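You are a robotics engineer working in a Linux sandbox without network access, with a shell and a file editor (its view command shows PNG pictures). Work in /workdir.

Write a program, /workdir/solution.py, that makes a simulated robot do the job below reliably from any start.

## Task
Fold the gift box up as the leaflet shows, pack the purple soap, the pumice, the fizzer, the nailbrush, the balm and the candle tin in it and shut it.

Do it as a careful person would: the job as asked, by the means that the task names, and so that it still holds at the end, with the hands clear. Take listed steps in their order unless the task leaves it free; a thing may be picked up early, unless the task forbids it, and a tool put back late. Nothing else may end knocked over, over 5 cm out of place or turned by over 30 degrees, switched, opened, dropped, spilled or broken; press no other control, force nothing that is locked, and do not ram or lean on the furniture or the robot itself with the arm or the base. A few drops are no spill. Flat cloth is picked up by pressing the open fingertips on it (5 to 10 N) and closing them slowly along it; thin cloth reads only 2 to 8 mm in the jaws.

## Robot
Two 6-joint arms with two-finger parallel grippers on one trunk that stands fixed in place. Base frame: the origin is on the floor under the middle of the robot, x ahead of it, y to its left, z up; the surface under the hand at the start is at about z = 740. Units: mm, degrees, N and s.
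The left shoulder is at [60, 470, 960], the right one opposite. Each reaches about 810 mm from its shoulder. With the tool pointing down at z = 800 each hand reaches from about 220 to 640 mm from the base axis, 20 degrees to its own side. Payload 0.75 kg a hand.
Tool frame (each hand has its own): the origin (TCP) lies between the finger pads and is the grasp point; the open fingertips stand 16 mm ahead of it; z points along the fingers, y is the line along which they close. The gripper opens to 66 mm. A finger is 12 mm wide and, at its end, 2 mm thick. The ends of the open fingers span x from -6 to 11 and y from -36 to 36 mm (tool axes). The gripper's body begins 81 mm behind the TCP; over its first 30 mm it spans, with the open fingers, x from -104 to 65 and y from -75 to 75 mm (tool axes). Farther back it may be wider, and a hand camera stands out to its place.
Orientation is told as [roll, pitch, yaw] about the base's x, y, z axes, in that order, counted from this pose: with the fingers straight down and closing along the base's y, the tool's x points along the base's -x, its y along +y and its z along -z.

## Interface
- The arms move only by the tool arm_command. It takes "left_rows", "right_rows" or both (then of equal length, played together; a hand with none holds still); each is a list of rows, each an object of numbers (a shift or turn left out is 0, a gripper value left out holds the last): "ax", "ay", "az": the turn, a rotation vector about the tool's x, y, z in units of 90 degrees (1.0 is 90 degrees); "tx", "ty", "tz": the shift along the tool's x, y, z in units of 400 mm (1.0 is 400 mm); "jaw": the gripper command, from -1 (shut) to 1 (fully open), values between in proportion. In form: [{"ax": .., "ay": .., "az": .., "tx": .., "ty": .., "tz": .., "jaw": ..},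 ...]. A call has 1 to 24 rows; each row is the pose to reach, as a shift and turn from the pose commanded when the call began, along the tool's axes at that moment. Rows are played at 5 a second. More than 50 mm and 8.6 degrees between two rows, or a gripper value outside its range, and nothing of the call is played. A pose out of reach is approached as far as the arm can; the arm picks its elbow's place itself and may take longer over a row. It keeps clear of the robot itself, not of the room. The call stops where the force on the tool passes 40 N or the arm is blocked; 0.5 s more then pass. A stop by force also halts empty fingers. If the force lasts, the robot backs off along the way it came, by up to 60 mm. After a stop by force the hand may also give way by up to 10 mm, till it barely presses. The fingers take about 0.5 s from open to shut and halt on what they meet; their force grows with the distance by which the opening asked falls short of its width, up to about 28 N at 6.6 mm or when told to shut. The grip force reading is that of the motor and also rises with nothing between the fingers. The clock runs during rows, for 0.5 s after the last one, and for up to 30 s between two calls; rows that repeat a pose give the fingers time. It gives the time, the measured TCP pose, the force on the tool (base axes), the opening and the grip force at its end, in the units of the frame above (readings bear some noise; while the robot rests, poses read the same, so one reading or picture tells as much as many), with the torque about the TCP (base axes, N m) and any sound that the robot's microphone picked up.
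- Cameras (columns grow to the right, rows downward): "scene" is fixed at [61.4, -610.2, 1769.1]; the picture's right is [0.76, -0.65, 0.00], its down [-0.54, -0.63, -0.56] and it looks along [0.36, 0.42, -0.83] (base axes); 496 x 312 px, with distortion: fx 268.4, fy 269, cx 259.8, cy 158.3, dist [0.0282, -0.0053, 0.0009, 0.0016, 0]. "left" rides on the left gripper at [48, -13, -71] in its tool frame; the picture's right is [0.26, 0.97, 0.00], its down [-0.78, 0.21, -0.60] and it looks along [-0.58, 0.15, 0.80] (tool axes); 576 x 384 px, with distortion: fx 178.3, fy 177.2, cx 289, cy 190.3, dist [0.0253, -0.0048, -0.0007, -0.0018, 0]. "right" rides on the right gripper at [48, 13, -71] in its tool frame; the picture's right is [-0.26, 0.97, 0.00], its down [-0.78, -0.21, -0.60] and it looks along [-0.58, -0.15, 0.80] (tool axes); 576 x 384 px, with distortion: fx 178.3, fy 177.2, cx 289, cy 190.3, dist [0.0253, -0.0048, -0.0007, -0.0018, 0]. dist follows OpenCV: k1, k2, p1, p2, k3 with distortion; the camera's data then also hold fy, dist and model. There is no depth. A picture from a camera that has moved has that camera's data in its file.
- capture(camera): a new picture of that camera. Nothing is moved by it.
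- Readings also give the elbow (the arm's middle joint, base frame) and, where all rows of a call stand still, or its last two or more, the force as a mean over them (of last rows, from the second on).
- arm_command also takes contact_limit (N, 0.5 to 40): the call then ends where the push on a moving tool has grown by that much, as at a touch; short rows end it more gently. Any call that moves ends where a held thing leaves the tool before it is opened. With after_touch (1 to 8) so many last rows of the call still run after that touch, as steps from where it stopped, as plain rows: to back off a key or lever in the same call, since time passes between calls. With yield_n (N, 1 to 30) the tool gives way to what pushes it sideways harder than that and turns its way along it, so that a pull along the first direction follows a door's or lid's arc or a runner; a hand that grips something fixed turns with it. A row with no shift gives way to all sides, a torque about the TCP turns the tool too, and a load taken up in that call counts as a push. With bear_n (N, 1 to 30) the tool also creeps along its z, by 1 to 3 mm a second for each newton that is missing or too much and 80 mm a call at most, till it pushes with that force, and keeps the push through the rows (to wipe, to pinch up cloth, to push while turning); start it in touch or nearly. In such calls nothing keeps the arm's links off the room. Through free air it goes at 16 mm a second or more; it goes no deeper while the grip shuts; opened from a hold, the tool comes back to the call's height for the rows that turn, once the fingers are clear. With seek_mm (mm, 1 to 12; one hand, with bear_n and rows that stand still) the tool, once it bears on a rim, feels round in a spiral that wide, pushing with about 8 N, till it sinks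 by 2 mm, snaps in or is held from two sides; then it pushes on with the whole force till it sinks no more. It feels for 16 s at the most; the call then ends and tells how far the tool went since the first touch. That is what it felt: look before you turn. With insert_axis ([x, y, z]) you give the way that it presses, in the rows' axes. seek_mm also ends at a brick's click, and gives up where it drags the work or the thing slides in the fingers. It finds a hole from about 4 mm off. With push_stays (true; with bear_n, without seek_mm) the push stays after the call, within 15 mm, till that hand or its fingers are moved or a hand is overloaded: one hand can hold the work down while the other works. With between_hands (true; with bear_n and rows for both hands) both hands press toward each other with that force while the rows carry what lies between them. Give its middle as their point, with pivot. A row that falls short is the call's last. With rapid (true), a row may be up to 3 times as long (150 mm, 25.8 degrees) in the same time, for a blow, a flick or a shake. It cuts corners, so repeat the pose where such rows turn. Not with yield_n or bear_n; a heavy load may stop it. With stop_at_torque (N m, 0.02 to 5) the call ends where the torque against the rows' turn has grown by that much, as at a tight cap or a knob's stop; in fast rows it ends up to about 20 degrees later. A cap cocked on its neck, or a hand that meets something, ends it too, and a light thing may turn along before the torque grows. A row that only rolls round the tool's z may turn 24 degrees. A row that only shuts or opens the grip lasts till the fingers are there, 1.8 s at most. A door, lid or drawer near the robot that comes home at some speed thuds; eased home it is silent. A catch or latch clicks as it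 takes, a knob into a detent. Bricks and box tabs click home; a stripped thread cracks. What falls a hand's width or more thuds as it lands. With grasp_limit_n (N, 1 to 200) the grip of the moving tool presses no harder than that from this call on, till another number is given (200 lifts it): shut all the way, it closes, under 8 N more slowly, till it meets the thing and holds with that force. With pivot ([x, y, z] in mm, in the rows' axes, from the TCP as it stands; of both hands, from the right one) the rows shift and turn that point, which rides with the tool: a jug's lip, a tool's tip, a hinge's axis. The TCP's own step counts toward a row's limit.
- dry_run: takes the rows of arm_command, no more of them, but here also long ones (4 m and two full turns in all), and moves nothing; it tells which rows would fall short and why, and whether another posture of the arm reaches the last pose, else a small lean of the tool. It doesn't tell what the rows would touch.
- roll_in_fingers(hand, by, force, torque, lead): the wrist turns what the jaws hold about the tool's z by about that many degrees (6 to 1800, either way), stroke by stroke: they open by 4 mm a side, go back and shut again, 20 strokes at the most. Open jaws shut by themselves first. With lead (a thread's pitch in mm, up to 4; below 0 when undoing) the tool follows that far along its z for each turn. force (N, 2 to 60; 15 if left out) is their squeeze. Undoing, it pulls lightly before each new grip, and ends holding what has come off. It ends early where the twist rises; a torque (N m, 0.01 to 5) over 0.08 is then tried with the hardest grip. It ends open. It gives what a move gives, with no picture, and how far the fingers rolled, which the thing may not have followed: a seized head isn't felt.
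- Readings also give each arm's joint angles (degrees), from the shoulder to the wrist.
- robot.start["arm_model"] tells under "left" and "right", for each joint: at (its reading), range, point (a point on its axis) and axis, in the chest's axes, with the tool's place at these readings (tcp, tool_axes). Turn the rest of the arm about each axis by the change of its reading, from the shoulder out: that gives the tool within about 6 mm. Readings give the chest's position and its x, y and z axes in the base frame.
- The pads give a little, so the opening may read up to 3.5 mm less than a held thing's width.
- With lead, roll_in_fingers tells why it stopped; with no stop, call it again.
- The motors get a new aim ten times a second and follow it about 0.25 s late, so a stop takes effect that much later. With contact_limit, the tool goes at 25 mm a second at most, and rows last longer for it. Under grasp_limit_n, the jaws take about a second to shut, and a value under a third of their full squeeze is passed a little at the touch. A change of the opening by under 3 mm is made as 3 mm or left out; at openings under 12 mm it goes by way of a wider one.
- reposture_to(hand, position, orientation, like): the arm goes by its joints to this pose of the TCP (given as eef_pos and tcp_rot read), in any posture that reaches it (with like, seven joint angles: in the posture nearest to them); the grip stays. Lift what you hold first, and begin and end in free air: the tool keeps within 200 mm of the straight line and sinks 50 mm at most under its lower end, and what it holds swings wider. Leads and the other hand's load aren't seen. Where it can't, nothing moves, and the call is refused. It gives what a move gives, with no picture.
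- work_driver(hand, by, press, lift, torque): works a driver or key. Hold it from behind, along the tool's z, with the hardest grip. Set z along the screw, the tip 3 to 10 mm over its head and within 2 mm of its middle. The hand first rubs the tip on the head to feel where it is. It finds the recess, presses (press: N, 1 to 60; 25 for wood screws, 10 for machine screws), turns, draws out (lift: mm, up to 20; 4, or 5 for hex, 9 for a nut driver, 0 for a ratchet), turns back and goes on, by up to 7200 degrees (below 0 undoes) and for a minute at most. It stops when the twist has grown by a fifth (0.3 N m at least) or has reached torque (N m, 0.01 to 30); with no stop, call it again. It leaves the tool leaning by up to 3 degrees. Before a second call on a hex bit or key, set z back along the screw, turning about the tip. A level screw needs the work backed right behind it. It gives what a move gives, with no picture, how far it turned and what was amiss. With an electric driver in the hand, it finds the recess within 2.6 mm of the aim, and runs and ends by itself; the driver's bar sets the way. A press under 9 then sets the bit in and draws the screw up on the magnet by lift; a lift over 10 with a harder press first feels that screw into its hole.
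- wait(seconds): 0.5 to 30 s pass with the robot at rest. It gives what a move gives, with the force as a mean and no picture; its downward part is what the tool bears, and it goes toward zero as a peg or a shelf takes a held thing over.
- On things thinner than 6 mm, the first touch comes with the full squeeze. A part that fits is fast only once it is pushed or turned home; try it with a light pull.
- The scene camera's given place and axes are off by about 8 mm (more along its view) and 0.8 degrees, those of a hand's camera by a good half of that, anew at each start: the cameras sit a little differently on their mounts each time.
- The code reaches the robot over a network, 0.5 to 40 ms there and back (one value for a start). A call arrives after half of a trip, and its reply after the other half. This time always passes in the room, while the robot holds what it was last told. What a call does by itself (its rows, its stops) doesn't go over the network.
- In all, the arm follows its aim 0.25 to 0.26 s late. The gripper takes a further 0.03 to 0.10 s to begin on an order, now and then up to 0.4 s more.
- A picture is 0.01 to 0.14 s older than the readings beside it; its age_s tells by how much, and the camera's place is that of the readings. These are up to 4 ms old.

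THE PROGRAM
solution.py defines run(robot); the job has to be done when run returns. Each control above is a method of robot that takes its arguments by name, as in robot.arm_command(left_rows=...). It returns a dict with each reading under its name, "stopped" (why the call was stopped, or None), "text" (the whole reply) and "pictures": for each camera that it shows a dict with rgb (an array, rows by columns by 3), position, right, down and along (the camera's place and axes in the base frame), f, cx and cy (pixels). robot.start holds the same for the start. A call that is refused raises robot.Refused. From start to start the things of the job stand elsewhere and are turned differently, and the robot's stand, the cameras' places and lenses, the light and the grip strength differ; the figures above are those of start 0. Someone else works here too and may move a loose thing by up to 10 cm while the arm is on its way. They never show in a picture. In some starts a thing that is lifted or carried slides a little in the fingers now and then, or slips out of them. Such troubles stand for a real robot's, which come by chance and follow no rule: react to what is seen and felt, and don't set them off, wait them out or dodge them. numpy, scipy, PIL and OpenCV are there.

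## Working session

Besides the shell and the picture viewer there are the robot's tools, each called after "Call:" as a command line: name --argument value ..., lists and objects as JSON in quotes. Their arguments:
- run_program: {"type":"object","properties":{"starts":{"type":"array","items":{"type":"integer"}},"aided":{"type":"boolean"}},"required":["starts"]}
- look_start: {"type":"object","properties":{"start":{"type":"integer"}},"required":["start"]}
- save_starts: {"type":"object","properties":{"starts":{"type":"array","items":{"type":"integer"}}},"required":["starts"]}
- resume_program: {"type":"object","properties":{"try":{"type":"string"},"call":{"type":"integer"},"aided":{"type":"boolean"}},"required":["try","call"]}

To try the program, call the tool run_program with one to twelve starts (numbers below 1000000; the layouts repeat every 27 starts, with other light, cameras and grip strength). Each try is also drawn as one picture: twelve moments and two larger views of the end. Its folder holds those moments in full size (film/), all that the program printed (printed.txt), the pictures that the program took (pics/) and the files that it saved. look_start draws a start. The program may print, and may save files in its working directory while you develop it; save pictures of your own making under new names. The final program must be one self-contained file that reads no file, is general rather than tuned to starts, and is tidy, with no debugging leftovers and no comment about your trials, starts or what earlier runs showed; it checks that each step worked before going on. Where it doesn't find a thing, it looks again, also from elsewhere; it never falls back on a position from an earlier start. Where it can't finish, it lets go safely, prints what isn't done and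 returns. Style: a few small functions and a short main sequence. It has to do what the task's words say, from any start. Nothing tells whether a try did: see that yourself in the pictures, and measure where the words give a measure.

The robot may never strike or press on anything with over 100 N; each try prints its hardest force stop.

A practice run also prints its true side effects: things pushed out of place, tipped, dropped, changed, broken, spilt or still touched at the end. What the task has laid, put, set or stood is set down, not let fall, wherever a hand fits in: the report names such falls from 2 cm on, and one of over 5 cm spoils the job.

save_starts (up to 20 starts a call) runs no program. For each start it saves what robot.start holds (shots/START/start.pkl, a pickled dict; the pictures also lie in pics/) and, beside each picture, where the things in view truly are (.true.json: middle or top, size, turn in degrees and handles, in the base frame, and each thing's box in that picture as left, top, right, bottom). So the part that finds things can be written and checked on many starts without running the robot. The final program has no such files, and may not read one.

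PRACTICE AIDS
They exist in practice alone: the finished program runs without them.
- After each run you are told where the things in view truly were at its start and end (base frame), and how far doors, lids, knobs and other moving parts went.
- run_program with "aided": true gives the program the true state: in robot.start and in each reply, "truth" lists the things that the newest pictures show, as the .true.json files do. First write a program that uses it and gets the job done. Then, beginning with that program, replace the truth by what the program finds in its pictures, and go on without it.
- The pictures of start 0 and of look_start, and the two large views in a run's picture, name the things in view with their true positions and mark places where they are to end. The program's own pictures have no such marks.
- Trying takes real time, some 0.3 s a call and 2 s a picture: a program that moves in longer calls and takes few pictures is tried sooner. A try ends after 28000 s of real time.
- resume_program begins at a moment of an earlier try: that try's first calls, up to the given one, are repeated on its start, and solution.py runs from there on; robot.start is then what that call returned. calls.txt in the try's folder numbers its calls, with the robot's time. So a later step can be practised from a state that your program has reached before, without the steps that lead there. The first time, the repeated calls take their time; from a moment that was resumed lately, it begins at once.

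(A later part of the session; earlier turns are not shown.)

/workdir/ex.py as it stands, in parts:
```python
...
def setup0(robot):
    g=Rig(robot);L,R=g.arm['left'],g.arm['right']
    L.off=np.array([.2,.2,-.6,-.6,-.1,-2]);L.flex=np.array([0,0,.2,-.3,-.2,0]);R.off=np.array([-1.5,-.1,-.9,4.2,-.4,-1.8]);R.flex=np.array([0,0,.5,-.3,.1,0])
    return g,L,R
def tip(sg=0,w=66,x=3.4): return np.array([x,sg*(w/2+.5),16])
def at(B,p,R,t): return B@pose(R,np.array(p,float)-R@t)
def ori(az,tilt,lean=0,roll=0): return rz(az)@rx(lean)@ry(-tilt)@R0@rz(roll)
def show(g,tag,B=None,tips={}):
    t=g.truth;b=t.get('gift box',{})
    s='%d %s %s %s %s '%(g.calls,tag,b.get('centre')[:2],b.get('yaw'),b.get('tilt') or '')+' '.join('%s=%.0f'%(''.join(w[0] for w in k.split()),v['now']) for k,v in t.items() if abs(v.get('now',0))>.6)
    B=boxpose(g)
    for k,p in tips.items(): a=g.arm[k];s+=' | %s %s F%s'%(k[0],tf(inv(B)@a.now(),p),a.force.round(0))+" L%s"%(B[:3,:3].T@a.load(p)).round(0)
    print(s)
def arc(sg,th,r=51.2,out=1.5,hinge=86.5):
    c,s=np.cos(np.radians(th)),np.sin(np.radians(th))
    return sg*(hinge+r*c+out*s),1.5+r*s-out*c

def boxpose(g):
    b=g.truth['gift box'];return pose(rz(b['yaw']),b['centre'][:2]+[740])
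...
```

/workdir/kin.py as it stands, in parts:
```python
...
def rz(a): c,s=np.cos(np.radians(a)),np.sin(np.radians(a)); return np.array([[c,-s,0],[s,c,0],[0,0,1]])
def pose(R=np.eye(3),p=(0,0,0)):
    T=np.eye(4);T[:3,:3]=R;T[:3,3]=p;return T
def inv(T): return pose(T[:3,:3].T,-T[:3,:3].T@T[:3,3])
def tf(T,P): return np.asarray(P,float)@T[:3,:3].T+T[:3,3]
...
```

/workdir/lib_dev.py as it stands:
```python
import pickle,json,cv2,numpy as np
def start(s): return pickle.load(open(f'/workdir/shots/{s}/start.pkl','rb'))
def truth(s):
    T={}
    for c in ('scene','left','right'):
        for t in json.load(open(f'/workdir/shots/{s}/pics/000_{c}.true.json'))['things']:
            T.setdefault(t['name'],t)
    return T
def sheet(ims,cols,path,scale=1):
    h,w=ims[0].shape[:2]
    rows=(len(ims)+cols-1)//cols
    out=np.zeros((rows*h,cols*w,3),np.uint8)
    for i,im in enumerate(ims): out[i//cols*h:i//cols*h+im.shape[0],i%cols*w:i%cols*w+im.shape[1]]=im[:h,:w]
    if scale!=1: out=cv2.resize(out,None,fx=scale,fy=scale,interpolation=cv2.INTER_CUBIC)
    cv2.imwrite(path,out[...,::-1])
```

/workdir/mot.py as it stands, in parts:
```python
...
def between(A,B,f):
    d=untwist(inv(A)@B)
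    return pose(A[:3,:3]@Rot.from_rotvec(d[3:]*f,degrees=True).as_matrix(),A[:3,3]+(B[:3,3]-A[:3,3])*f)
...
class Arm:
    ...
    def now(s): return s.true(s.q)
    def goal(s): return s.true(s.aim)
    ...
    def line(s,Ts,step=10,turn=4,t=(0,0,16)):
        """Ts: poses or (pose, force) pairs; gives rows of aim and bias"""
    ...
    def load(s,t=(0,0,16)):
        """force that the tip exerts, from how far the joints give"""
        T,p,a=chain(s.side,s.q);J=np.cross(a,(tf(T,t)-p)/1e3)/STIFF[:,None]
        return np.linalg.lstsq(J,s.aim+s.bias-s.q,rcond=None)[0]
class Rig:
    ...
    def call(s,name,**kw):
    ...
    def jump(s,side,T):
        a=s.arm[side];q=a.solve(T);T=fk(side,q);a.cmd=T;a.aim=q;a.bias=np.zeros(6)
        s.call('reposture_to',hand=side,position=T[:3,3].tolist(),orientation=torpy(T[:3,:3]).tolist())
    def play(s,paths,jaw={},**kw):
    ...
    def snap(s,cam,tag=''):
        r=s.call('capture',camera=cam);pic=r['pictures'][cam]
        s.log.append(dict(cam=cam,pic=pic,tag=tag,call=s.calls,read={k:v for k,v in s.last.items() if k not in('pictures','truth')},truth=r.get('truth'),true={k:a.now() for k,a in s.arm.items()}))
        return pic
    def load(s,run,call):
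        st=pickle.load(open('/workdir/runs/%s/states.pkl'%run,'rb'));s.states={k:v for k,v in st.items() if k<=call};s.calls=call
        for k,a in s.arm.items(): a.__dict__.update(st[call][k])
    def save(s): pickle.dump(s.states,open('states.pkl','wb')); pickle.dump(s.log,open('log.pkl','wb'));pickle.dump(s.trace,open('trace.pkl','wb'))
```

```bash
cd /workdir; sed -i 's/^STIFF=.*/STIFF=np.array([1.1,4.2,4.3,1.,3.5,.6])/' mot.py; cat > solution.py <<'E'
import sys; sys.path.insert(0,'/workdir')
from ex import *
def run(robot):
    g,L,R=setup0(robot);B=pose(rz(12),[390,13,740])
    RL=ori(-70,10);RR=ori(50,12)
    t0=tip(0,0,8.4);pl=[0,200];pr=[0,-120]
    g.jump('left',at(B,pl+[100],RL,t0));g.jump('right',at(B,pr+[100],RR,t0))
    dn=[0,0,-6]
    g.play({k:a.line([at(B,p+[20],Q,t0),at(B,p+[1],Q,t0),(at(B,p+[1],Q,t0),dn)]) for k,a,p,Q in (('left',L,pl,RL),('right',R,pr,RR))},jaw={'left':0,'right':0})
    S=lambda t:show(g,t,B,{'left':t0,'right':t0});S('down')
    B1=pose(rz(0),[430,-30,740])
    def drag(B1,mu):
        o={}
        for k,a,p,Q in (('left',L,pl,RL),('right',R,pr,RR)):
            T=at(B1,p+[1],Q,t0);d=tf(T,t0)-tf(a.now(),t0);d[2]=0;d/=np.linalg.norm(d);F=dn+6*mu*d
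            o[k]=[(between(a.goal(),T,f),F) for f in np.linspace(0,1,8)]
        g.play({k:g.arm[k].line(v,15) for k,v in o.items()})
    drag(B1,.5);S('dragged');print([tf(inv(B1)@a.now(),t0) for a in (L,R)])
    g.play({k:a.line([a.now(),pose(p=(0,0,80))@a.now()],15) for k,a in g.arm.items()});S('up')
    B=boxpose(g)
    RL=ori(-110,27,0,150);RR=ori(90,15,-20)
    tl=tip(0,0,-1.7);tr=tip(1,66,8.4)
    g.jump('left',at(B,[-10,45,120],RL,tl));g.jump('right',at(B,[-148,-30,100],RR,tr))
    g.play({'left':L.line([at(B,[-10,45,20],RL,tl),at(B,[-10,45,1],RL,tl),(at(B,[-10,45,1],RL,tl),[0,0,-24])]),'right':R.line([at(B,[-148,-30,20],RR,tr)])},jaw={'left':0,'right':66})
    S=lambda t:show(g,t,B,{'left':tl,'right':tr});g.snap('right');S('above')
    B=boxpose(g)
    def P(th,r,N=0,T=0,out=1.5):
        u,z=arc(-1,th,r,out);c,s=np.cos(np.radians(th)),np.sin(np.radians(th))
        return at(B,[u,-30,z],RR,tr),B[:3,:3]@[N*c+T*s,0,-N*s+T*c]
    g.play({'right':R.line([P(10,60),P(-1.5,59),P(-1.5,51),P(-1.5,51,8)],4,t=tr)});S('push')
    for a,b in ((0,10),(10,20),(20,32),(32,45)):
        g.play({'right':R.line([P(t,51,8,t*.07) for t in np.linspace(a,b,3)[1:]],4,t=tr)});S('up%d'%b)
    g.snap('right')
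    g.play({'right':R.line([P(t,51,8,t*.02) for t in (35,25)]+[P(22,62)],6,t=tr)});S('off');g.snap('right')
    if g.truth['left side']['now']>8:
        g.play({'right':R.line([P(2,60),P(2,44)],6,t=tr)});S('under')
        for th in (20,40,60,80,100,120,140,160,172):
            g.play({'right':R.line([P(t,43,0,1+t*.055) for t in (th-10,th)],6,t=tr)});S('to%d'%th)
            if th in (80,172): g.snap('right');g.snap('left')
        g.call('wait',seconds=8);S('held')
        g.play({'right':R.line([P(t,43,0,max(0,t-90)*.1) for t in range(170,60,-10)],8,t=tr)});S('back');g.snap('right');g.snap('left')
    g.save()
E
```

```text
(no output)
```

Call:
run_program --starts '[0]' --aided true

```text
start 0: the program ran to its end; ended at 31 s after 17 calls; force stops 0; side effects: gift box is still touched; picture: runs/017_start0/film.png
truly, at the start (base frame, mm): gift box middle [390.0, 13.0, 741.0], turned 12.0 degrees; purple soap middle [550.0, 255.0, 750.0], turned 81.0 degrees; gift box inside top [389.0, 14.0, 743.0], turned 12.0 degrees; pumice middle [572.0, 496.0, 750.0], turned 145.0 degrees; fizzer middle [681.0, -171.0, 749.0], turned 29.0 degrees; nailbrush middle [674.0, -369.0, 751.0], turned 100.0 degrees; balm middle [423.0, 543.0, 749.0], turned 128.0 degrees; candle tin middle [529.0, -372.0, 749.0], turned -107.0 degrees; gift box left back ear middle [256.0, 104.0, 741.0], turned to 0.0 degrees (shut 90.0, open 0.0); gift box back wall middle [365.0, 127.0, 741.0], turned to -0.0 degrees (shut 90.0, open 0.0); gift box left lid wing middle [242.0, 219.0, 741.0], turned to 0.0 degrees (shut 90.0, open 0.0); gift box left side middle [280.0, -11.0, 741.0], turned to 0.0 degrees (shut 90.0, open 0.0); gift box lid middle [342.0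, 237.0, 741.0], turned to 0.0 degrees (shut 90.0, open 0.0); gift box right back ear middle [475.0, 150.0, 741.0], turned to 0.0 degrees (shut 90.0, open 0.0); gift box right lid wing middle [441.0, 261.0, 741.0], turned to 0.0 degrees (shut 90.0, open 0.0); gift box lid flap middle [320.0, 342.0, 741.0], turned to 0.0 degrees (shut 90.0, open 0.0)
truly, at the end (base frame, mm): gift box middle [429.0, -26.0, 741.0], turned 3.0 degrees; purple soap middle [560.0, 255.0, 750.0], turned 93.0 degrees; gift box inside top [429.0, -25.0, 743.0], turned 3.0 degrees; pumice middle [572.0, 496.0, 750.0], turned 145.0 degrees; fizzer middle [681.0, -171.0, 749.0], turned 29.0 degrees; nailbrush middle [674.0, -369.0, 751.0], turned 100.0 degrees; balm middle [423.0, 543.0, 749.0], turned 128.0 degrees; candle tin middle [529.0, -372.0, 749.0], turned -107.0 degrees; gift box left side middle [317.0, -33.0, 741.0], turned to 0.1 degrees (shut 90.0, open 0.0); gift box back wall middle [422.0, 91.0, 741.0], turned to 0.1 degrees (shut 90.0, open 0.0); gift box left front ear middle [324.0, -150.0, 742.0], turned to 0.1 degrees (shut 90.0, open 0.0); gift box left back ear middle [310.0, 84.0, 742.0], turned to 0.1 degrees (shut 90.0, open 0.0); gift box right side middle [541.0, -20.0, 741.0], turned to 0.1 degrees (shut 90.0, open 0.0); gift box right back ear middle [534.0, 97.0, 742.0], turned to 0.2 degrees (shut 90.0, open 0.0); gift box front wall middle [436.0, -143.0, 742.0], turned to 0.0 degrees (shut 90.0, open 0.0); gift box wall top middle [437.0, -172.0, 742.0], turned to 0.4 degrees (shut 90.0, open 0.0)
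truly, parts that move: gift box left back ear turns from 90 (shut) to 0 (open) degrees: 0 at the start, 0 to 0.1 on the way, 0.1 at the end; gift box back wall turns from 90 (shut) to 0 (open) degrees: -0 at the start, -0 to 0.1 on the way, 0.1 at the end; gift box left lid wing turns from 90 (shut) to 0 (open) degrees: 0 at the start, 0 to 0 on the way, 0 at the end; gift box left side turns from 90 (shut) to 0 (open) degrees: 0 at the start, 0 to 0.1 on the way, 0.1 at the end; gift box lid turns from 90 (shut) to 0 (open) degrees: 0 at the start, 0 to 0 on the way, 0 at the end; gift box right back ear turns from 90 (shut) to 0 (open) degrees: 0 at the start, 0 to 0.2 on the way, 0.2 at the end; gift box right lid wing turns from 90 (shut) to 0 (open) degrees: 0 at the start, 0 to 0.3 on the way, 0.3 at the end; gift box lid flap turns from 90 (shut) to 0 (open) degrees: 0 at the start, 0 to 0 on the way, 0 at the end
3 down [390.0, 13.0] 12.0   | l [ -0.5 200.9   1.9] F[ 1. -0.  8.] L[  2.  -3. -10.] | r [  -2.8 -121.6   -0.3] F[2. 1. 8.] L[ 4.  2. -8.]
4 dragged [429.0, -26.0] 3.0   | l [  9.8 196.1   1. ] F[-9.  5. 11.] L[ 5. -3. -8.] | r [  -2.8 -129.6   -0. ] F[ 5.  7. -1.] L[ 0. -1. -6.]
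[array([ -1.5, 200.4,   1. ]), array([   3. , -125.5,   -0. ])]
5 up [429.0, -26.0] 3.0   | l [ 10.4 195.5  80.8] F[-1.  0. -4.] L[-1.  1.  1.] | r [  -2.5 -130.5   80. ] F[-1. -0. -4.] L[ 0.  0. -0.]
9 above [429.0, -26.0] 3.0   | l [-11.   45.7   0.2] F[ 4. -4. 30.] L[  1.  -1. -24.] | r [-147.8  -29.9   20.6] F[0. 2. 2.] L[-2. -3.  1.]
10 push [429.0, -26.0] 3.0   | l [-10.9  45.7  -0. ] F[ 1. -1. 34.] L[  0.  -1. -24.] | r [-112.2  -42.1    3.5] F[ 1. -0. -4.] L[ 1.  3. -3.]
11 up10 [429.0, -26.0] 3.0   | l [-10.9  45.6   0.1] F[ 2. -2. 33.] L[  1.  -1. -24.] | r [-112.8  -39.8   13.5] F[ 1.  2. -5.] L[-2. -3.  1.]
12 up20 [429.0, -26.0] 3.0   | l [-10.9  45.6   0.1] F[ 1. -2. 33.] L[  1.  -1. -24.] | r [-112.8  -41.7   20. ] F[ 0. -0. -4.] L[-0. -0. -0.]
13 up32 [429.0, -26.0] 3.0   | l [-10.9  45.6   0.1] F[ 2. -1. 32.] L[  1.  -1. -24.] | r [-108.9  -44.    27.8] F[-1. -1. -5.] L[ 2.  2. -2.]
14 up45 [429.0, -26.0] 3.0   | l [-10.9  45.6   0.1] F[ 2. -2. 32.] L[  1.  -1. -24.] | r [-102.6  -45.1   35.1] F[-0. -1. -4.] L[ 1.  1. -0.]
16 off [429.0, -26.0] 3.0   | l [-10.9  45.6   0.1] F[ 3. -2. 32.] L[  1.  -1. -24.] | r [-144.6  -29.7   24.7] F[ 3.  6. -3.] L[ 1.  1. -2.]
```

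```bash
cd /workdir; cat > solution.py <<'E'
import sys; sys.path.insert(0,'/workdir')
from ex import *
def run(robot):
    g,L,R=setup0(robot);g.load('017_start0',17)
    RL=ori(-110,27,0,150);RR=ori(90,15,-20)
    tl=tip(0,0,-1.7);tr=tip(1,66,8.4)
    S=lambda t:show(g,t,B,{'left':tl,'right':tr})
    B=boxpose(g)
    def P(th,r,N=0,T=0,out=1.5):
        u,z=arc(-1,th,r,out);c,s=np.cos(np.radians(th)),np.sin(np.radians(th))
        return at(B,[u,-30,z],RR,tr),B[:3,:3]@[N*c+T*s,0,-N*s+T*c]
    g.play({'right':R.line([P(10,60),P(0,59),P(0,59,0,-5),P(0,51,4,-5),P(0,51,10,-5)],4,t=tr)});S('push')
    for a,b in ((0,5),(5,10),(10,20),(20,32),(32,45)):
        g.play({'right':R.line([P(t,51,8,t*.07) for t in np.linspace(a,b,3)[1:]],4,t=tr)});S('up%d'%b)
    g.snap('right')
    g.play({'right':R.line([P(t,51,8,t*.02) for t in (35,25)]+[P(22,62)],6,t=tr)});S('off');g.snap('right')
    if g.truth['left side']['now']>8:
        g.play({'right':R.line([P(2,60),P(2,44)],6,t=tr)});S('under')
        for th in (20,40,60,80,100,120,140,160,172):
            g.play({'right':R.line([P(t,43,0,1+t*.055) for t in (th-10,th)],6,t=tr)});S('to%d'%th)
            if th in (80,172): g.snap('right');g.snap('left')
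        g.call('wait',seconds=8);S('held')
        g.play({'right':R.line([P(t,43,0,max(0,t-90)*.1) for t in range(170,60,-10)],8,t=tr)});S('back');g.snap('right');g.snap('left')
    g.save()
E
```

```text
(no output)
```

Call:
resume_program --try "017_start0" --call 17 --aided true

```text
start 0: the program ran to its end; ended at 44 s after 9 calls; force stops 0; side effects: gift box is still touched; picture: runs/018_start0/film.png
truly, at the start (base frame, mm): gift box middle [390.0, 13.0, 741.0], turned 12.0 degrees; purple soap middle [550.0, 255.0, 750.0], turned 81.0 degrees; gift box inside top [389.0, 14.0, 743.0], turned 12.0 degrees; pumice middle [572.0, 496.0, 750.0], turned 145.0 degrees; fizzer middle [681.0, -171.0, 749.0], turned 29.0 degrees; nailbrush middle [674.0, -369.0, 751.0], turned 100.0 degrees; balm middle [423.0, 543.0, 749.0], turned 128.0 degrees; candle tin middle [529.0, -372.0, 749.0], turned -107.0 degrees; gift box left back ear middle [256.0, 104.0, 741.0], turned to 0.0 degrees (shut 90.0, open 0.0); gift box back wall middle [365.0, 127.0, 741.0], turned to -0.0 degrees (shut 90.0, open 0.0); gift box left lid wing middle [242.0, 219.0, 741.0], turned to 0.0 degrees (shut 90.0, open 0.0); gift box left side middle [280.0, -11.0, 741.0], turned to 0.0 degrees (shut 90.0, open 0.0); gift box lid middle [342.0, 237.0, 741.0], turned to 0.0 degrees (shut 90.0, open 0.0); gift box right back ear middle [475.0, 150.0, 741.0], turned to 0.0 degrees (shut 90.0, open 0.0); gift box right lid wing middle [441.0, 261.0, 741.0], turned to 0.0 degrees (shut 90.0, open 0.0); gift box lid flap middle [320.0, 342.0, 741.0], turned to 0.0 degrees (shut 90.0, open 0.0)
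truly, at the end (base frame, mm): gift box middle [430.0, -26.0, 741.0], turned 4.0 degrees; purple soap middle [560.0, 255.0, 750.0], turned 93.0 degrees; gift box inside top [430.0, -24.0, 743.0], turned 4.0 degrees; pumice middle [572.0, 496.0, 750.0], turned 145.0 degrees; fizzer middle [681.0, -171.0, 749.0], turned 29.0 degrees; nailbrush middle [674.0, -369.0, 751.0], turned 100.0 degrees; balm middle [423.0, 543.0, 749.0], turned 128.0 degrees; candle tin middle [529.0, -372.0, 749.0], turned -107.0 degrees; gift box left side middle [318.0, -33.0, 741.0], turned to 0.1 degrees (shut 90.0, open 0.0); gift box back wall middle [422.0, 91.0, 742.0], turned to 0.2 degrees (shut 90.0, open 0.0); gift box left front ear middle [327.0, -151.0, 742.0], turned to 0.2 degrees (shut 90.0, open 0.0); gift box left back ear middle [311.0, 83.0, 742.0], turned to 0.1 degrees (shut 90.0, open 0.0); gift box right side middle [542.0, -18.0, 742.0], turned to 0.1 degrees (shut 90.0, open 0.0); gift box right back ear middle [534.0, 98.0, 742.0], turned to 0.2 degrees (shut 90.0, open 0.0); gift box front wall middle [438.0, -143.0, 742.0], turned to 0.2 degrees (shut 90.0, open 0.0); gift box lid middle [415.0, 203.0, 742.0], turned to -0.2 degrees (shut 90.0, open 0.0)
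truly, parts that move: gift box left back ear turns from 90 (shut) to 0 (open) degrees: 0 at the start, 0 to 0.1 on the way, 0.1 at the end; gift box back wall turns from 90 (shut) to 0 (open) degrees: -0 at the start, -0 to 0.2 on the way, 0.2 at the end; gift box left lid wing turns from 90 (shut) to 0 (open) degrees: 0 at the start, 0 to 0 on the way, 0 at the end; gift box left side turns from 90 (shut) to 0 (open) degrees: 0 at the start, 0 to 7.6 on the way, 0.1 at the end; gift box lid turns from 90 (shut) to 0 (open) degrees: 0 at the start, -0.2 to 0 on the way, -0.2 at the end; gift box right back ear turns from 90 (shut) to 0 (open) degrees: 0 at the start, 0 to 0.2 on the way, 0.2 at the end; gift box right lid wing turns from 90 (shut) to 0 (open) degrees: 0 at the start, 0 to 0.3 on the way, 0.3 at the end; gift box lid flap turns from 90 (shut) to 0 (open) degrees: 0 at the start, 0 to 0 on the way, 0 at the end
18 push [430.0, -26.0] 4.0   | l [-10.1  46.5  -0. ] F[ 2. -1. 32.] L[  0.  -0. -24.] | r [-138.2  -31.3   -1. ] F[-12.  -2.  -1.] L[10.  1. -6.]
19 up5 [430.0, -26.0] 4.0  ls=3 | l [-10.   46.6  -0. ] F[ 1. -2. 31.] L[  0.  -0. -24.] | r [-137.8  -31.8    0.8] F[-6.  4. -6.] L[ 6. -2.  4.]
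20 up10 [430.0, -26.0] 4.0  ls=8 | l [-10.   46.6  -0. ] F[ 2. -1. 32.] L[  0.  -0. -24.] | r [-137.4  -31.9    5.1] F[-8. -1. -6.] L[8. 1. 2.]
21 up20 [430.0, -26.0] 4.0   | l [-10.   46.5  -0. ] F[ 2. -0. 32.] L[  0.  -0. -24.] | r [-113.3  -41.6   19.6] F[ 1. -2. -4.] L[ 1.  3. -2.]
22 up32 [430.0, -26.0] 4.0   | l [-10.   46.6   0.1] F[ 1. -1. 32.] L[  0.  -1. -24.] | r [-111.   -40.8   27.9] F[-1.  0. -4.] L[ 1.  2. -1.]
23 up45 [430.0, -26.0] 4.0   | l [-10.   46.6   0.1] F[ 1. -1. 32.] L[  0.  -1. -24.] | r [-104.7  -42.6   35.2] F[-0.  0. -5.] L[-2. -3.  2.]
25 off [430.0, -26.0] 4.0   | l [-10.   46.6   0.1] F[ 1. -1. 32.] L[  0.  -1. -24.] | r [-146.5  -26.    24.2] F[ 2.  6. -5.] L[-1. -2.  0.]
```

```bash
cd /workdir; cat > solution.py <<'E'
import sys; sys.path.insert(0,'/workdir')
from ex import *
def run(robot):
    g,L,R=setup0(robot);g.load('017_start0',17)
    tr=tip(1,66,8.4)
    def P(th,r,N=0,T=0,out=1.5):
        u,z=arc(-1,th,r,out);c,s=np.cos(np.radians(th)),np.sin(np.radians(th))
        return at(B,[u,-30,z],RR,tr),B[:3,:3]@[N*c+T*s,0,-N*s+T*c]
    def S(t):
        show(g,t+' %.1f'%g.truth['left side']['now'],B,{'right':tr})
    for tilt,lean,N in ((10,-10,10),(10,-24,15)):
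        RR=ori(90,tilt,lean);B=boxpose(g)
        g.play({'right':R.line([P(20,60),P(0,59),P(0,59,0,-6),P(0,51,4,-6),P(0,51,N,-6)],4,t=tr)});S('push');g.snap('right','push')
        for th in (0,3,6,9,12,15,18,22,26,32,40):
            g.play({'right':R.line([P(th,51,N,0)],4,t=tr)});S('up%d'%th)
            if th>5 and g.truth['left side']['now']<1: break
            g.snap('right','%d'%th)
        g.play({'right':R.line([P(25,51)],4,t=tr)})
    g.save()
E
```

```text
(no output)
```

Call:
resume_program --try "017_start0" --call 17 --aided true

```text
start 0: the program ran to its end; ended at 52 s after 26 calls; force stops 1, the hardest at 40 N; side effects: none; picture: runs/019_start0/film.png
truly, at the start (base frame, mm): gift box middle [390.0, 13.0, 741.0], turned 12.0 degrees; purple soap middle [550.0, 255.0, 750.0], turned 81.0 degrees; gift box inside top [389.0, 14.0, 743.0], turned 12.0 degrees; pumice middle [572.0, 496.0, 750.0], turned 145.0 degrees; fizzer middle [681.0, -171.0, 749.0], turned 29.0 degrees; nailbrush middle [674.0, -369.0, 751.0], turned 100.0 degrees; balm middle [423.0, 543.0, 749.0], turned 128.0 degrees; candle tin middle [529.0, -372.0, 749.0], turned -107.0 degrees; gift box left back ear middle [256.0, 104.0, 741.0], turned to 0.0 degrees (shut 90.0, open 0.0); gift box back wall middle [365.0, 127.0, 741.0], turned to -0.0 degrees (shut 90.0, open 0.0); gift box left lid wing middle [242.0, 219.0, 741.0], turned to 0.0 degrees (shut 90.0, open 0.0); gift box left side middle [280.0, -11.0, 741.0], turned to 0.0 degrees (shut 90.0, open 0.0); gift box lid middle [342.0, 237.0, 741.0], turned to 0.0 degrees (shut 90.0, open 0.0); gift box right back ear middle [475.0, 150.0, 741.0], turned to 0.0 degrees (shut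 90.0, open 0.0); gift box right lid wing middle [441.0, 261.0, 741.0], turned to 0.0 degrees (shut 90.0, open 0.0); gift box lid flap middle [320.0, 342.0, 741.0], turned to 0.0 degrees (shut 90.0, open 0.0)
truly, at the end (base frame, mm): gift box middle [443.0, -21.0, 741.0], turned 9.0 degrees; purple soap middle [560.0, 255.0, 750.0], turned 93.0 degrees; gift box inside top [442.0, -20.0, 743.0], turned 9.0 degrees; pumice middle [572.0, 496.0, 750.0], turned 145.0 degrees; fizzer middle [681.0, -171.0, 749.0], turned 29.0 degrees; nailbrush middle [674.0, -369.0, 751.0], turned 100.0 degrees; balm middle [423.0, 543.0, 749.0], turned 128.0 degrees; candle tin middle [529.0, -372.0, 749.0], turned -107.0 degrees; gift box left side middle [332.0, -39.0, 742.0], turned to 0.7 degrees (shut 90.0, open 0.0); gift box back wall middle [424.0, 95.0, 741.0], turned to 0.0 degrees (shut 90.0, open 0.0); gift box left back ear middle [314.0, 77.0, 742.0], turned to 0.2 degrees (shut 90.0, open 0.0); gift box left front ear middle [350.0, -155.0, 742.0], turned to 0.3 degrees (shut 90.0, open 0.0); gift box right side middle [553.0, -4.0, 742.0], turned to 0.5 degrees (shut 90.0, open 0.0); gift box right back ear middle [535.0, 111.0, 742.0], turned to 0.4 degrees (shut 90.0, open 0.0); gift box front wall middle [461.0, -137.0, 742.0], turned to 0.4 degrees (shut 90.0, open 0.0); gift box lid middle [407.0, 205.0, 741.0], turned to -0.0 degrees (shut 90.0, open 0.0)
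truly, parts that move: gift box left back ear turns from 90 (shut) to 0 (open) degrees: 0 at the start, 0 to 0.2 on the way, 0.2 at the end; gift box back wall turns from 90 (shut) to 0 (open) degrees: -0 at the start, -0 to 0.2 on the way, 0 at the end; gift box left lid wing turns from 90 (shut) to 0 (open) degrees: 0 at the start, 0 to 0 on the way, 0 at the end; gift box left side turns from 90 (shut) to 0 (open) degrees: 0 at the start, 0 to 11 on the way, 0.7 at the end; gift box lid turns from 90 (shut) to 0 (open) degrees: 0 at the start, 0 to 0 on the way, -0 at the end; gift box right back ear turns from 90 (shut) to 0 (open) degrees: 0 at the start, 0 to 0.4 on the way, 0.4 at the end; gift box right lid wing turns from 90 (shut) to 0 (open) degrees: 0 at the start, 0 to 0 on the way, 0 at the end; gift box lid flap turns from 90 (shut) to 0 (open) degrees: 0 at the start, 0 to 0 on the way, 0 at the end
18 push 0.2 [430.0, -26.0] 4.0   | r [-138.9  -31.3   -1.8] F[-11.  -2.  -1.] L[11.  2. -6.]
20 up0 0.5 [430.0, -26.0] 4.0   | r [-138.7  -31.4   -1.6] F[-11.  -4.  -5.] L[12.  4. -2.]
22 up3 1.7 [430.0, -26.0] 4.0  ls=2 | r [-138.1  -31.4   -0.4] F[-7.  5. -5.] L[10.  2.  1.]
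24 up6 4.1 [430.0, -26.0] 4.0  ls=4 | r [-137.9  -31.9    1.6] F[-10.  -1.  -6.] L[10.  1.  2.]
26 up9 6.7 [430.0, -26.0] 4.0  ls=7 | r [-137.7  -31.7    3.7] F[-11.   1.  -6.] L[ 9. -1.  3.]
28 up12 8.9 [431.0, -26.0] 4.0  ls=9 | r [-138.4  -31.9    5.7] F[-9.  1. -7.] L[ 8. -1.  3.]
30 up15 11.0 [431.0, -26.0] 4.0  ls=11 | r [-138.   -31.9    7.4] F[-9.  1. -7.] L[ 8. -2.  4.]
32 up18 9.6 [431.0, -26.0] 4.0  ls=10 | r [-137.3  -31.7   10.3] F[-5.  3. -6.] L[ 7. -2.  4.]
34 up22 0.1 [431.0, -26.0] 4.0   | r [-110.   -44.3   18.4] F[ 0. -1. -4.] L[-1. -2.  2.]
STOP stopped in row 21 (left hand): the force on the tool passed its limit at 40 N (the readings are from after the stop); the commanded pose is now the measured one ["right joints allow a turn about the tool's z of: [170.0, -60.0]", 'stops so far: 1, the hardest at 40 N', 'stopped in row 21 (left hand): the force on the tool passed its limit at 40 N (the readings are from after the stop); the commanded pose is now the measured one']
36 push 0.7 [443.0, -21.0] 9.0  ls=1 | r [-143.8  -31.6   -0.3] F[-1. -0.  0.] L[ 16.   4. -10.]
38 up0 0.7 [443.0, -21.0] 9.0  ls=1 | r [-143.9  -29.5    0.1] F[ 1.  0. -3.] L[12. -0.  0.]
40 up3 0.7 [443.0, -21.0] 9.0  ls=1 | r [-144.9  -31.8   -0.5] F[ 2.  6. -5.] L[11. -1.  2.]
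42 up6 0.7 [443.0, -21.0] 9.0  ls=1 | r [-146.1  -32.2    1.1] F[ 0.  0. -5.] L[13.  0.  2.]
```

```bash
cd /workdir; python3 - <<'E'
from lib_dev import *
L=pickle.load(open('runs/019_start0/log.pkl','rb'));ims=[]
for e in L[:8]:
    im=cv2.rotate(e['pic']['rgb'],cv2.ROTATE_180)[205:255,200:260]
    im=cv2.resize((255*(im/255.)**.6).astype(np.uint8),None,fx=6,fy=6,interpolation=cv2.INTER_CUBIC);cv2.putText(im,e['tag'],(5,20),0,.6,(255,255,0),1);ims.append(im)
sheet(ims,4,'v/a.png')
E
```

```text
(no output)
```

View /workdir/v/a.png

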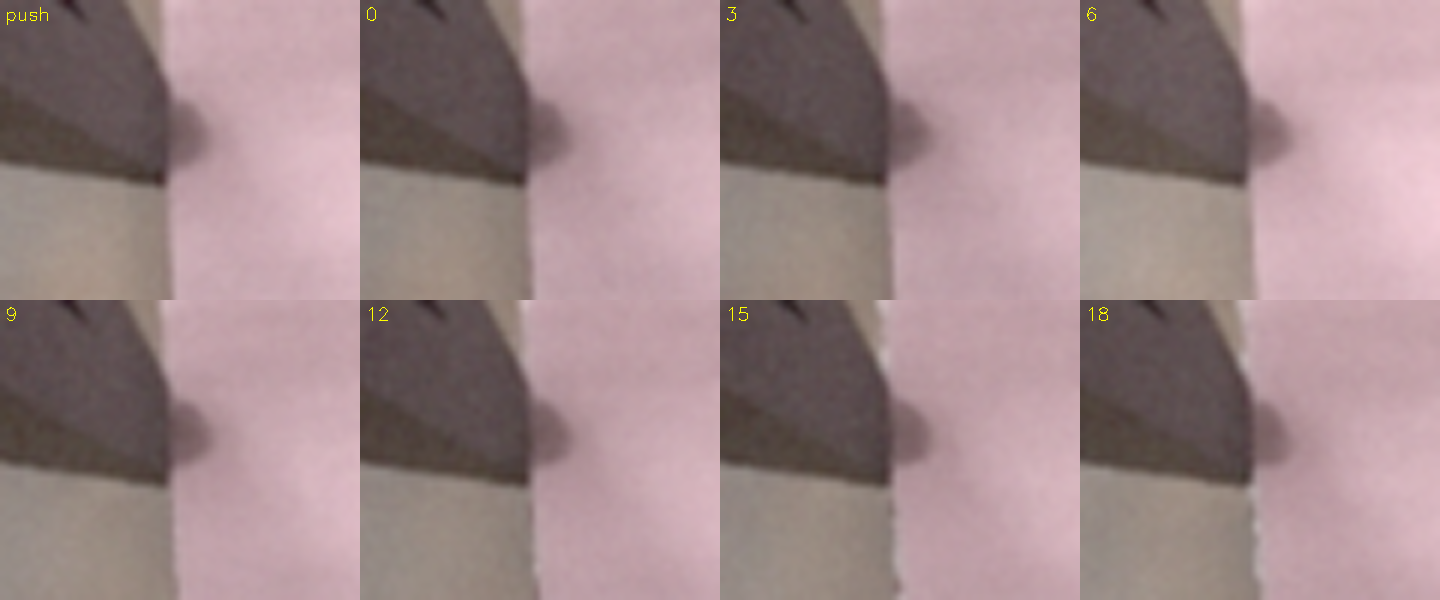

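```bash
cd /workdir; cat > solution.py <<'E'
import sys; sys.path.insert(0,'/workdir')
from ex import *
def run(robot):
    g,L,R=setup0(robot);g.load('017_start0',17)
    tr=tip(1,66,8.4)
    g.play({'left':[np.r_[L.aim,L.bias*.85]]})
    def P(th,r,N=0,T=0,lean=-10,out=1.5):
        u,z=arc(-1,th,r,out);c,s=np.cos(np.radians(th)),np.sin(np.radians(th))
        return at(B,[u,-30,z],ori(90,10,lean),tr),B[:3,:3]@[N*c+T*s,0,-N*s+T*c]
    def S(t):
        show(g,t+' %.1f'%g.truth['left side']['now'],B,{'right':tr})
    B=boxpose(g);N=8
    g.play({'right':R.line([P(20,60),P(0,59),P(0,59,0,-6),P(0,51,4,-6),P(0,51,N,-6)],4,t=tr)});S('push')
    g.play({'right':R.line([P(0,51,N,0),P(7,51,N,1)],3,t=tr)});S('up')
    for lean in (-18,-26,-34,-42,-48):
        g.play({'right':R.line([P(7,51,N,1,lean)],3,3,t=tr)});S('lean%d'%lean)
    g.snap('right')
    if g.truth['left side']['now']<2:
        g.play({'right':R.line([P(10,56,0,0,lean),P(0,56,0,-6,lean),P(0,51,4,-8,lean),P(0,51,N,-8,lean)],4,t=tr)});S('scoop')
        g.play({'right':R.line([P(0,51,N,0,lean),P(7,51,N,1,lean)],3,t=tr)});S('up')
    for th in (12,20,30,45,60):
        if g.truth['left side']['now']<2: break
        g.play({'right':R.line([P(th,45,4,4,lean)],3,t=tr)});S('up%d'%th)
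    g.snap('right')
    g.save()
E
```

```text
(no output)
```

Call:
resume_program --try "017_start0" --call 17 --aided true

```text
start 0: the program ran to its end; ended at 47 s after 12 calls; force stops 0; side effects: gift box is still touched; picture: runs/020_start0/film.png
truly, at the start (base frame, mm): gift box middle [390.0, 13.0, 741.0], turned 12.0 degrees; purple soap middle [550.0, 255.0, 750.0], turned 81.0 degrees; gift box inside top [389.0, 14.0, 743.0], turned 12.0 degrees; pumice middle [572.0, 496.0, 750.0], turned 145.0 degrees; fizzer middle [681.0, -171.0, 749.0], turned 29.0 degrees; nailbrush middle [674.0, -369.0, 751.0], turned 100.0 degrees; balm middle [423.0, 543.0, 749.0], turned 128.0 degrees; candle tin middle [529.0, -372.0, 749.0], turned -107.0 degrees; gift box left back ear middle [256.0, 104.0, 741.0], turned to 0.0 degrees (shut 90.0, open 0.0); gift box back wall middle [365.0, 127.0, 741.0], turned to -0.0 degrees (shut 90.0, open 0.0); gift box left lid wing middle [242.0, 219.0, 741.0], turned to 0.0 degrees (shut 90.0, open 0.0); gift box left side middle [280.0, -11.0, 741.0], turned to 0.0 degrees (shut 90.0, open 0.0); gift box lid middle [342.0, 237.0, 741.0], turned to 0.0 degrees (shut 90.0, open 0.0); gift box right back ear middle [475.0, 150.0, 741.0], turned to 0.0 degrees (shut 90.0, open 0.0); gift box right lid wing middle [441.0, 261.0, 741.0], turned to 0.0 degrees (shut 90.0, open 0.0); gift box lid flap middle [320.0, 342.0, 741.0], turned to 0.0 degrees (shut 90.0, open 0.0)
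truly, at the end (base frame, mm): gift box middle [435.0, -24.0, 741.0], turned 6.0 degrees; purple soap middle [560.0, 255.0, 750.0], turned 93.0 degrees; gift box inside top [435.0, -22.0, 743.0], turned 6.0 degrees; pumice middle [572.0, 496.0, 750.0], turned 145.0 degrees; fizzer middle [681.0, -171.0, 749.0], turned 29.0 degrees; nailbrush middle [674.0, -369.0, 751.0], turned 100.0 degrees; balm middle [423.0, 543.0, 749.0], turned 128.0 degrees; candle tin middle [529.0, -372.0, 749.0], turned -107.0 degrees; gift box left side middle [323.0, -34.0, 742.0], turned to 0.3 degrees (shut 90.0, open 0.0); gift box back wall middle [424.0, 93.0, 741.0], turned to 0.1 degrees (shut 90.0, open 0.0); gift box left front ear middle [335.0, -151.0, 742.0], turned to 0.2 degrees (shut 90.0, open 0.0); gift box left back ear middle [312.0, 82.0, 742.0], turned to 0.1 degrees (shut 90.0, open 0.0); gift box right side middle [546.0, -13.0, 742.0], turned to 0.1 degrees (shut 90.0, open 0.0); gift box right back ear middle [535.0, 103.0, 742.0], turned to 0.2 degrees (shut 90.0, open 0.0); gift box front wall middle [446.0, -140.0, 742.0], turned to 0.2 degrees (shut 90.0, open 0.0); gift box lid middle [413.0, 205.0, 742.0], turned to -0.1 degrees (shut 90.0, open 0.0)
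truly, parts that move: gift box left back ear turns from 90 (shut) to 0 (open) degrees: 0 at the start, 0 to 0.1 on the way, 0.1 at the end; gift box back wall turns from 90 (shut) to 0 (open) degrees: -0 at the start, -0 to 0.1 on the way, 0.1 at the end; gift box left lid wing turns from 90 (shut) to 0 (open) degrees: 0 at the start, 0 to 0 on the way, 0 at the end; gift box left side turns from 90 (shut) to 0 (open) degrees: 0 at the start, 0 to 0.3 on the way, 0.3 at the end; gift box lid turns from 90 (shut) to 0 (open) degrees: 0 at the start, -0.1 to 0 on the way, -0.1 at the end; gift box right back ear turns from 90 (shut) to 0 (open) degrees: 0 at the start, 0 to 0.2 on the way, 0.2 at the end; gift box right lid wing turns from 90 (shut) to 0 (open) degrees: 0 at the start, 0 to 0 on the way, 0 at the end; gift box lid flap turns from 90 (shut) to 0 (open) degrees: 0 at the start, 0 to 0 on the way, 0 at the end
19 push 0.3 [434.0, -24.0] 5.0   | r [-138.9  -32.3   -1.3] F[-7. -2. -2.] L[ 9.  4. -8.]
20 up 0.3 [435.0, -24.0] 6.0   | r [-119.1  -38.1   10.4] F[-0. -1. -4.] L[-0.  1. -1.]
21 lean-18 0.3 [435.0, -24.0] 6.0   | r [-121.   -36.2   10.7] F[ 5.  5. -3.] L[ 1.  1. -2.]
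22 lean-26 0.3 [435.0, -24.0] 6.0   | r [-121.8  -35.7    9.9] F[ 3.  7. -3.] L[ 1.  1. -1.]
23 lean-34 0.3 [435.0, -24.0] 6.0   | r [-123.3  -36.5    8.9] F[1. 2. 1.] L[-1. -2.  2.]
24 lean-42 0.3 [435.0, -24.0] 6.0   | r [-122.2  -37.6    9.8] F[1. 3. 3.] L[ 1.  1. -1.]
25 lean-48 0.3 [435.0, -24.0] 6.0   | r [-123.6  -37.6    9.9] F[0. 0. 1.] L[ 1.  1. -2.]
STOP None ["right hand out of reach, approached as far as the arm can: row 4 (row 4: the arm would meet the robot's body; short by 10.0 mm and 1.0 degrees)", "right joints allow a turn about the tool's z of: [120.0, -20.0]"]
27 scoop 0.3 [435.0, -24.0] 6.0   | r [-140.   -28.1   10.4] F[ 1.  5. -4.] L[ 21.  21. -33.]
28 up 0.3 [435.0, -24.0] 6.0   | r [-138.7  -26.9   22.2] F[ 1.  6. -4.] L[ 22.  21. -30.]
```

```bash
cd /workdir; cat > solution.py <<'E'
import sys; sys.path.insert(0,'/workdir')
from ex import *
def run(robot):
    g,L,R=setup0(robot);g.load('017_start0',17)
    g.play({'left':L.line([L.goal(),pose(p=(0,40,120))@L.goal()],20)})
    def P(lean,w,F=0,z=0,u=-78):
        return at(B,[u,-20,2+z],ori(90,12,lean),tip(-1,w,8.4)),[0,0,-F]
    def S(t):
        show(g,t+' %.1f w%.1f f%.1f'%(g.truth['left side']['now'],R.width,g.last['right_finger_force']),B,{'right':tip(-1,R.width,8.4)});print('      outer',tf(inv(boxpose(g))@R.now(),tip(1,R.width,8.4)))
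    for N in (10,14):
        B=boxpose(g);t=tip(-1,66,8.4)
        g.play({'right':R.line([P(-4,66,0,25),P(-4,66,0,8)],10,t=t)},jaw={'right':66});g.play({'right':R.line([P(-4,66),P(-4,66,22)],4,t=t)});S('down')
        g.play({'right':R.line([P(-4,60,22)],1,t=t)*4},jaw={'right':0},grasp_limit_n=N);S('shut');g.snap('right')
        for lean in (3,10,18,28,40):
            g.play({'right':R.line([P(lean,60,22)],3,2,t=t)});S('lean%d'%lean)
            if lean>5 and g.truth['left side']['now']<2: break
        g.snap('right')
        g.play({'right':[np.r_[R.aim,R.bias]]*3},jaw={'right':66});S('open')
        g.play({'right':R.line([P(lean,66),P(lean,66,0,25)],8,t=t)});S('off')
        if g.truth['left side']['now']>8: break
    g.save()
E
```

```text
(no output)
```

Call:
resume_program --try "017_start0" --call 17 --aided true

```text
start 0: the program ran to its end; ended at 72 s after 23 calls; force stops 1, the hardest at 40 N; side effects: none; picture: runs/021_start0/film.png
truly, at the start (base frame, mm): gift box middle [390.0, 13.0, 741.0], turned 12.0 degrees; purple soap middle [550.0, 255.0, 750.0], turned 81.0 degrees; gift box inside top [389.0, 14.0, 743.0], turned 12.0 degrees; pumice middle [572.0, 496.0, 750.0], turned 145.0 degrees; fizzer middle [681.0, -171.0, 749.0], turned 29.0 degrees; nailbrush middle [674.0, -369.0, 751.0], turned 100.0 degrees; balm middle [423.0, 543.0, 749.0], turned 128.0 degrees; candle tin middle [529.0, -372.0, 749.0], turned -107.0 degrees; gift box left back ear middle [256.0, 104.0, 741.0], turned to 0.0 degrees (shut 90.0, open 0.0); gift box back wall middle [365.0, 127.0, 741.0], turned to -0.0 degrees (shut 90.0, open 0.0); gift box left lid wing middle [242.0, 219.0, 741.0], turned to 0.0 degrees (shut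 90.0, open 0.0); gift box left side middle [280.0, -11.0, 741.0], turned to 0.0 degrees (shut 90.0, open 0.0); gift box lid middle [342.0, 237.0, 741.0], turned to 0.0 degrees (shut 90.0, open 0.0); gift box right back ear middle [475.0, 150.0, 741.0], turned to 0.0 degrees (shut 90.0, open 0.0); gift box right lid wing middle [441.0, 261.0, 741.0], turned to 0.0 degrees (shut 90.0, open 0.0); gift box lid flap middle [320.0, 342.0, 741.0], turned to 0.0 degrees (shut 90.0, open 0.0)
truly, at the end (base frame, mm): gift box middle [431.0, -19.0, 741.0], turned 3.0 degrees; purple soap middle [567.0, 256.0, 750.0], turned 93.0 degrees; gift box inside top [431.0, -18.0, 743.0], turned 3.0 degrees; pumice middle [572.0, 496.0, 750.0], turned 145.0 degrees; fizzer middle [681.0, -171.0, 749.0], turned 29.0 degrees; nailbrush middle [674.0, -369.0, 751.0], turned 100.0 degrees; balm middle [423.0, 543.0, 749.0], turned 128.0 degrees; candle tin middle [529.0, -372.0, 749.0], turned -107.0 degrees; gift box left side middle [321.0, -26.0, 750.0], turned to 18.4 degrees (shut 90.0, open 0.0); gift box left front ear middle [328.0, -143.0, 750.0], turned to 0.1 degrees (shut 90.0, open 0.0); gift box back wall middle [424.0, 98.0, 741.0], turned to 0.0 degrees (shut 90.0, open 0.0); gift box left back ear middle [314.0, 91.0, 750.0], turned to 0.1 degrees (shut 90.0, open 0.0); gift box front wall middle [438.0, -137.0, 742.0], turned to 0.0 degrees (shut 90.0, open 0.0); gift box right back ear middle [536.0, 104.0, 742.0], turned to 0.2 degrees (shut 90.0, open 0.0); gift box wall top middle [440.0, -165.0, 742.0], turned to 0.4 degrees (shut 90.0, open 0.0); gift box lid middle [418.0, 209.0, 741.0], turned to -0.0 degrees (shut 90.0, open 0.0)
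truly, parts that move: gift box left back ear turns from 90 (shut) to 0 (open) degrees: 0 at the start, 0 to 0.1 on the way, 0.1 at the end; gift box back wall turns from 90 (shut) to 0 (open) degrees: -0 at the start, -0 to 0.1 on the way, 0 at the end; gift box left lid wing turns from 90 (shut) to 0 (open) degrees: 0 at the start, 0 to 0 on the way, 0 at the end; gift box left side turns from 90 (shut) to 0 (open) degrees: 0 at the start, 0 to 46.3 on the way, 18.4 at the end; gift box lid turns from 90 (shut) to 0 (open) degrees: 0 at the start, 0 to 0 on the way, -0 at the end; gift box right back ear turns from 90 (shut) to 0 (open) degrees: 0 at the start, 0 to 0.2 on the way, 0.2 at the end; gift box right lid wing turns from 90 (shut) to 0 (open) degrees: 0 at the start, 0 to 0 on the way, 0 at the end; gift box lid flap turns from 90 (shut) to 0 (open) degrees: 0 at the start, 0 to 0 on the way, 0 at the end
2   -2.2]
23 lean3 6.6 w46.6 f7.8 [427.0, -26.0] 3.0  ls=7 | r [-91.  -21.4   0.3] F[ -9. -11.  29.] L[  8.   8. -29.]
      outer [-138.5  -21.1    3.5]
24 lean10 13.4 w46.6 f8.0 [427.0, -26.0] 3.0  ls=13 | r [-90.5 -21.5   0.5] F[ -9. -10.  28.] L[  6.   6. -26.]
      outer [-137.3  -21.1    9.5]
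25 lean18 1.1 w41.1 f0.1 [426.0, -26.0] 3.0  ls=1 | r [-91.2 -21.8  -0. ] F[-0. -2. 20.] L[  3.   2. -21.]
      outer [-130.9  -21.9   13.8]
27 open 1.5 w63.2 f0.0 [434.0, -21.0] 3.0  ls=2 | r [-90.7 -22.6  -0.2] F[-6. -5. 29.] L[  3.   2. -24.]
      outer [-151.4  -23.    20.9]
28 off 3.2 w65.6 f0.0 [436.0, -21.0] 4.0  ls=3 | r [-86.2 -23.5  26.1] F[ 0. -1. -4.] L[-1. -1.  2.]
      outer [-149.5  -22.8   46.8]
30 down 3.2 w64.9 f0.0 [436.0, -21.0] 4.0  ls=3 | r [-79.9 -21.4   1.1] F[ 3.  3. 28.] L[  5.   6. -26.]
      outer [-145.7  -19.2   -2.3]
31 shut 3.2 w47.3 f13.0 [430.0, -20.0] 3.0  ls=3 | r [-90.1 -21.5  -0. ] F[ -9. -10.  33.] L[  8.   7. -29.]
      outer [-138.3  -22.5   -2.5]
33 lean3 10.3 w47.3 f12.6 [430.0, -20.0] 3.0  ls=10 | r [-89.9 -22.   -0.1] F[-10. -11.  30.] L[  9.   8. -29.]
      outer [-138.1  -22.9    3.5]
34 lean10 17.0 w47.3 f12.9 [430.0, -20.0] 3.0  ls=17 | r [-89.6 -21.6   0.2] F[-10. -11.  28.] L[  8.   7. -27.]
      outer [-136.9  -22.4    9.6]
35 lean18 25.0 w47.3 f12.5 [430.0, -20.0] 3.0  ls=25 | r [-89.5 -21.6   0.3] F[-8. -8. 26.] L[  7.   6. -25.]
      outer [-135.1  -22.4   16.2]
36 lean28 34.5 w47.3 f12.8 [430.0, -20.0] 3.0  ls=34 | r [-88.7 -21.3   0.7] F[-8. -7. 24.] L[  6.   5. -23.]
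      outer [-131.  -22.   24.]
37 lean40 46.3 w47.3 f12.9 [430.0, -20.0] 3.0  ls=46 | r [-87.9 -21.2   0.8] F[-4. -2. 24.] L[  6.   4. -21.]
      outer [-124.5  -22.1   32.4]
STOP stopped in row 1 (right hand): the force on the tool passed its limit at 40 N (the readings are from after the stop) (hand on the other arm); the commanded pose is now the measured one ["right joints allow a turn about the tool's z of: [220.0, -120.0]", 'stops so far: 1, the hardest at 40 N', 'stopped in row 1 (right hand): the force on the tool passed its limit at 40 N (the readings are from after the stop) (hand on the other arm); the commanded pose is now the measured one']
39 open 18.4 w59.8 f0.1 [431.0, -20.0] 3.0  ls=18 | r [-88.2 -20.5   0.9] F[ 1. -0.  1.] L[ 15.  16. -34.]
      outer [-133.2  -20.1   41.8]
40 off 18.4 w65.6 f0.0 [431.0, -19.0] 3.0  ls=18 | r [-81.3  -9.   58.2] F[ 6.  7. -3.] L[ 15.  16. -30.]
      outer [-132.2  -11.4  101.1]
```

```bash
cd /workdir; cat > solution.py <<'E'
import sys; sys.path.insert(0,'/workdir')
from ex import *
def run(robot):
    g,L,R=setup0(robot);g.load('017_start0',17);H=L.goal();bias=L.bias
    g.play({'left':L.line([H,pose(p=(0,20,60))@H,pose(p=(0,150,100))@H],25)})
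    def E(lean,w,F=0,z=0,u=-85):
        return at(B,[u,-20,1.5+z],ori(90,12,lean),tip(-1,w,8.4)),[0,0,-F]
    def S(t):
        show(g,t+' %.1f w%.1f f%.1f'%(g.truth['left side']['now'],R.width,g.last['right_finger_force']),B,{'right':tip(-1,R.width,8.4)})
    B=boxpose(g);t=tip(-1,62,8.4)
    g.play({'right':R.line([E(-3,62,0,25),E(-3,62,0,8)],10,t=t)},jaw={'right':62});g.play({'right':R.line([E(-3,62),E(-3,62,14)],4,t=t)});S('down')
    g.play({'right':R.line([E(-3,48,14,0,-89)],2,t=t)},jaw={'right':0},grasp_limit_n=18);S('shut');t=tip(-1,48,8.4)
    for lean in (20,52):
        g.play({'right':R.line([E(lean,48,14,0,-89)],4,4,t=t)});S('lean%d'%lean)
    g.call('wait',seconds=3)
    g.play({'right':R.line([E(20,48,8,0,-89)],6,6,t=t)});S('back')
    g.play({'right':R.line([E(20,48,0,0,-89)],6,6,t=t)},jaw={'right':66});S('open')
    B=boxpose(g);RR=ori(90,15,-20);tr=tip(1,66,8.4);tl=tip(0,0,-1.7);RL=ori(-110,27,0,150)
    def P(th,r,N=0,T=0,out=1.5):
        u,z=arc(-1,th,r,out);c,s=np.cos(np.radians(th)),np.sin(np.radians(th))
        return at(B,[u,-30,z],RR,tr),B[:3,:3]@[N*c+T*s,0,-N*s+T*c]
    g.play({'right':R.line([E(20,48,0,20,-89),P(35,66),P(20,62)],12,6,t=tr)})
    g.play({'left':L.line([at(B,[-10,45,70],RL,tl),at(B,[-10,45,10],RL,tl)],25)+[]});g.play({'left':L.line([at(B,[-10,45,1],RL,tl),(at(B,[-10,45,1],RL,tl),[0,0,-21])],5)})
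    S=lambda t:show(g,t,B,{'left':tl,'right':tr});S('hold');B=boxpose(g)
    g.play({'right':R.line([P(3,58),P(3,44,2)],6,t=tr)});S('under')
    for th in (15,30,50,70,90,110,130,150,172):
        g.play({'right':R.line([P(t,43,2,5) for t in (th-8,th)],6,t=tr)});S('to%d'%th)
        if th in (70,172): g.snap('right');g.snap('left')
    g.call('wait',seconds=8);S('held')
    g.play({'right':R.line([P(t,43,0,max(0,t-90)*.06) for t in range(170,60,-10)],8,t=tr)});S('back');g.snap('right');g.snap('left')
    g.save()
E
```

```text
(no output)
```

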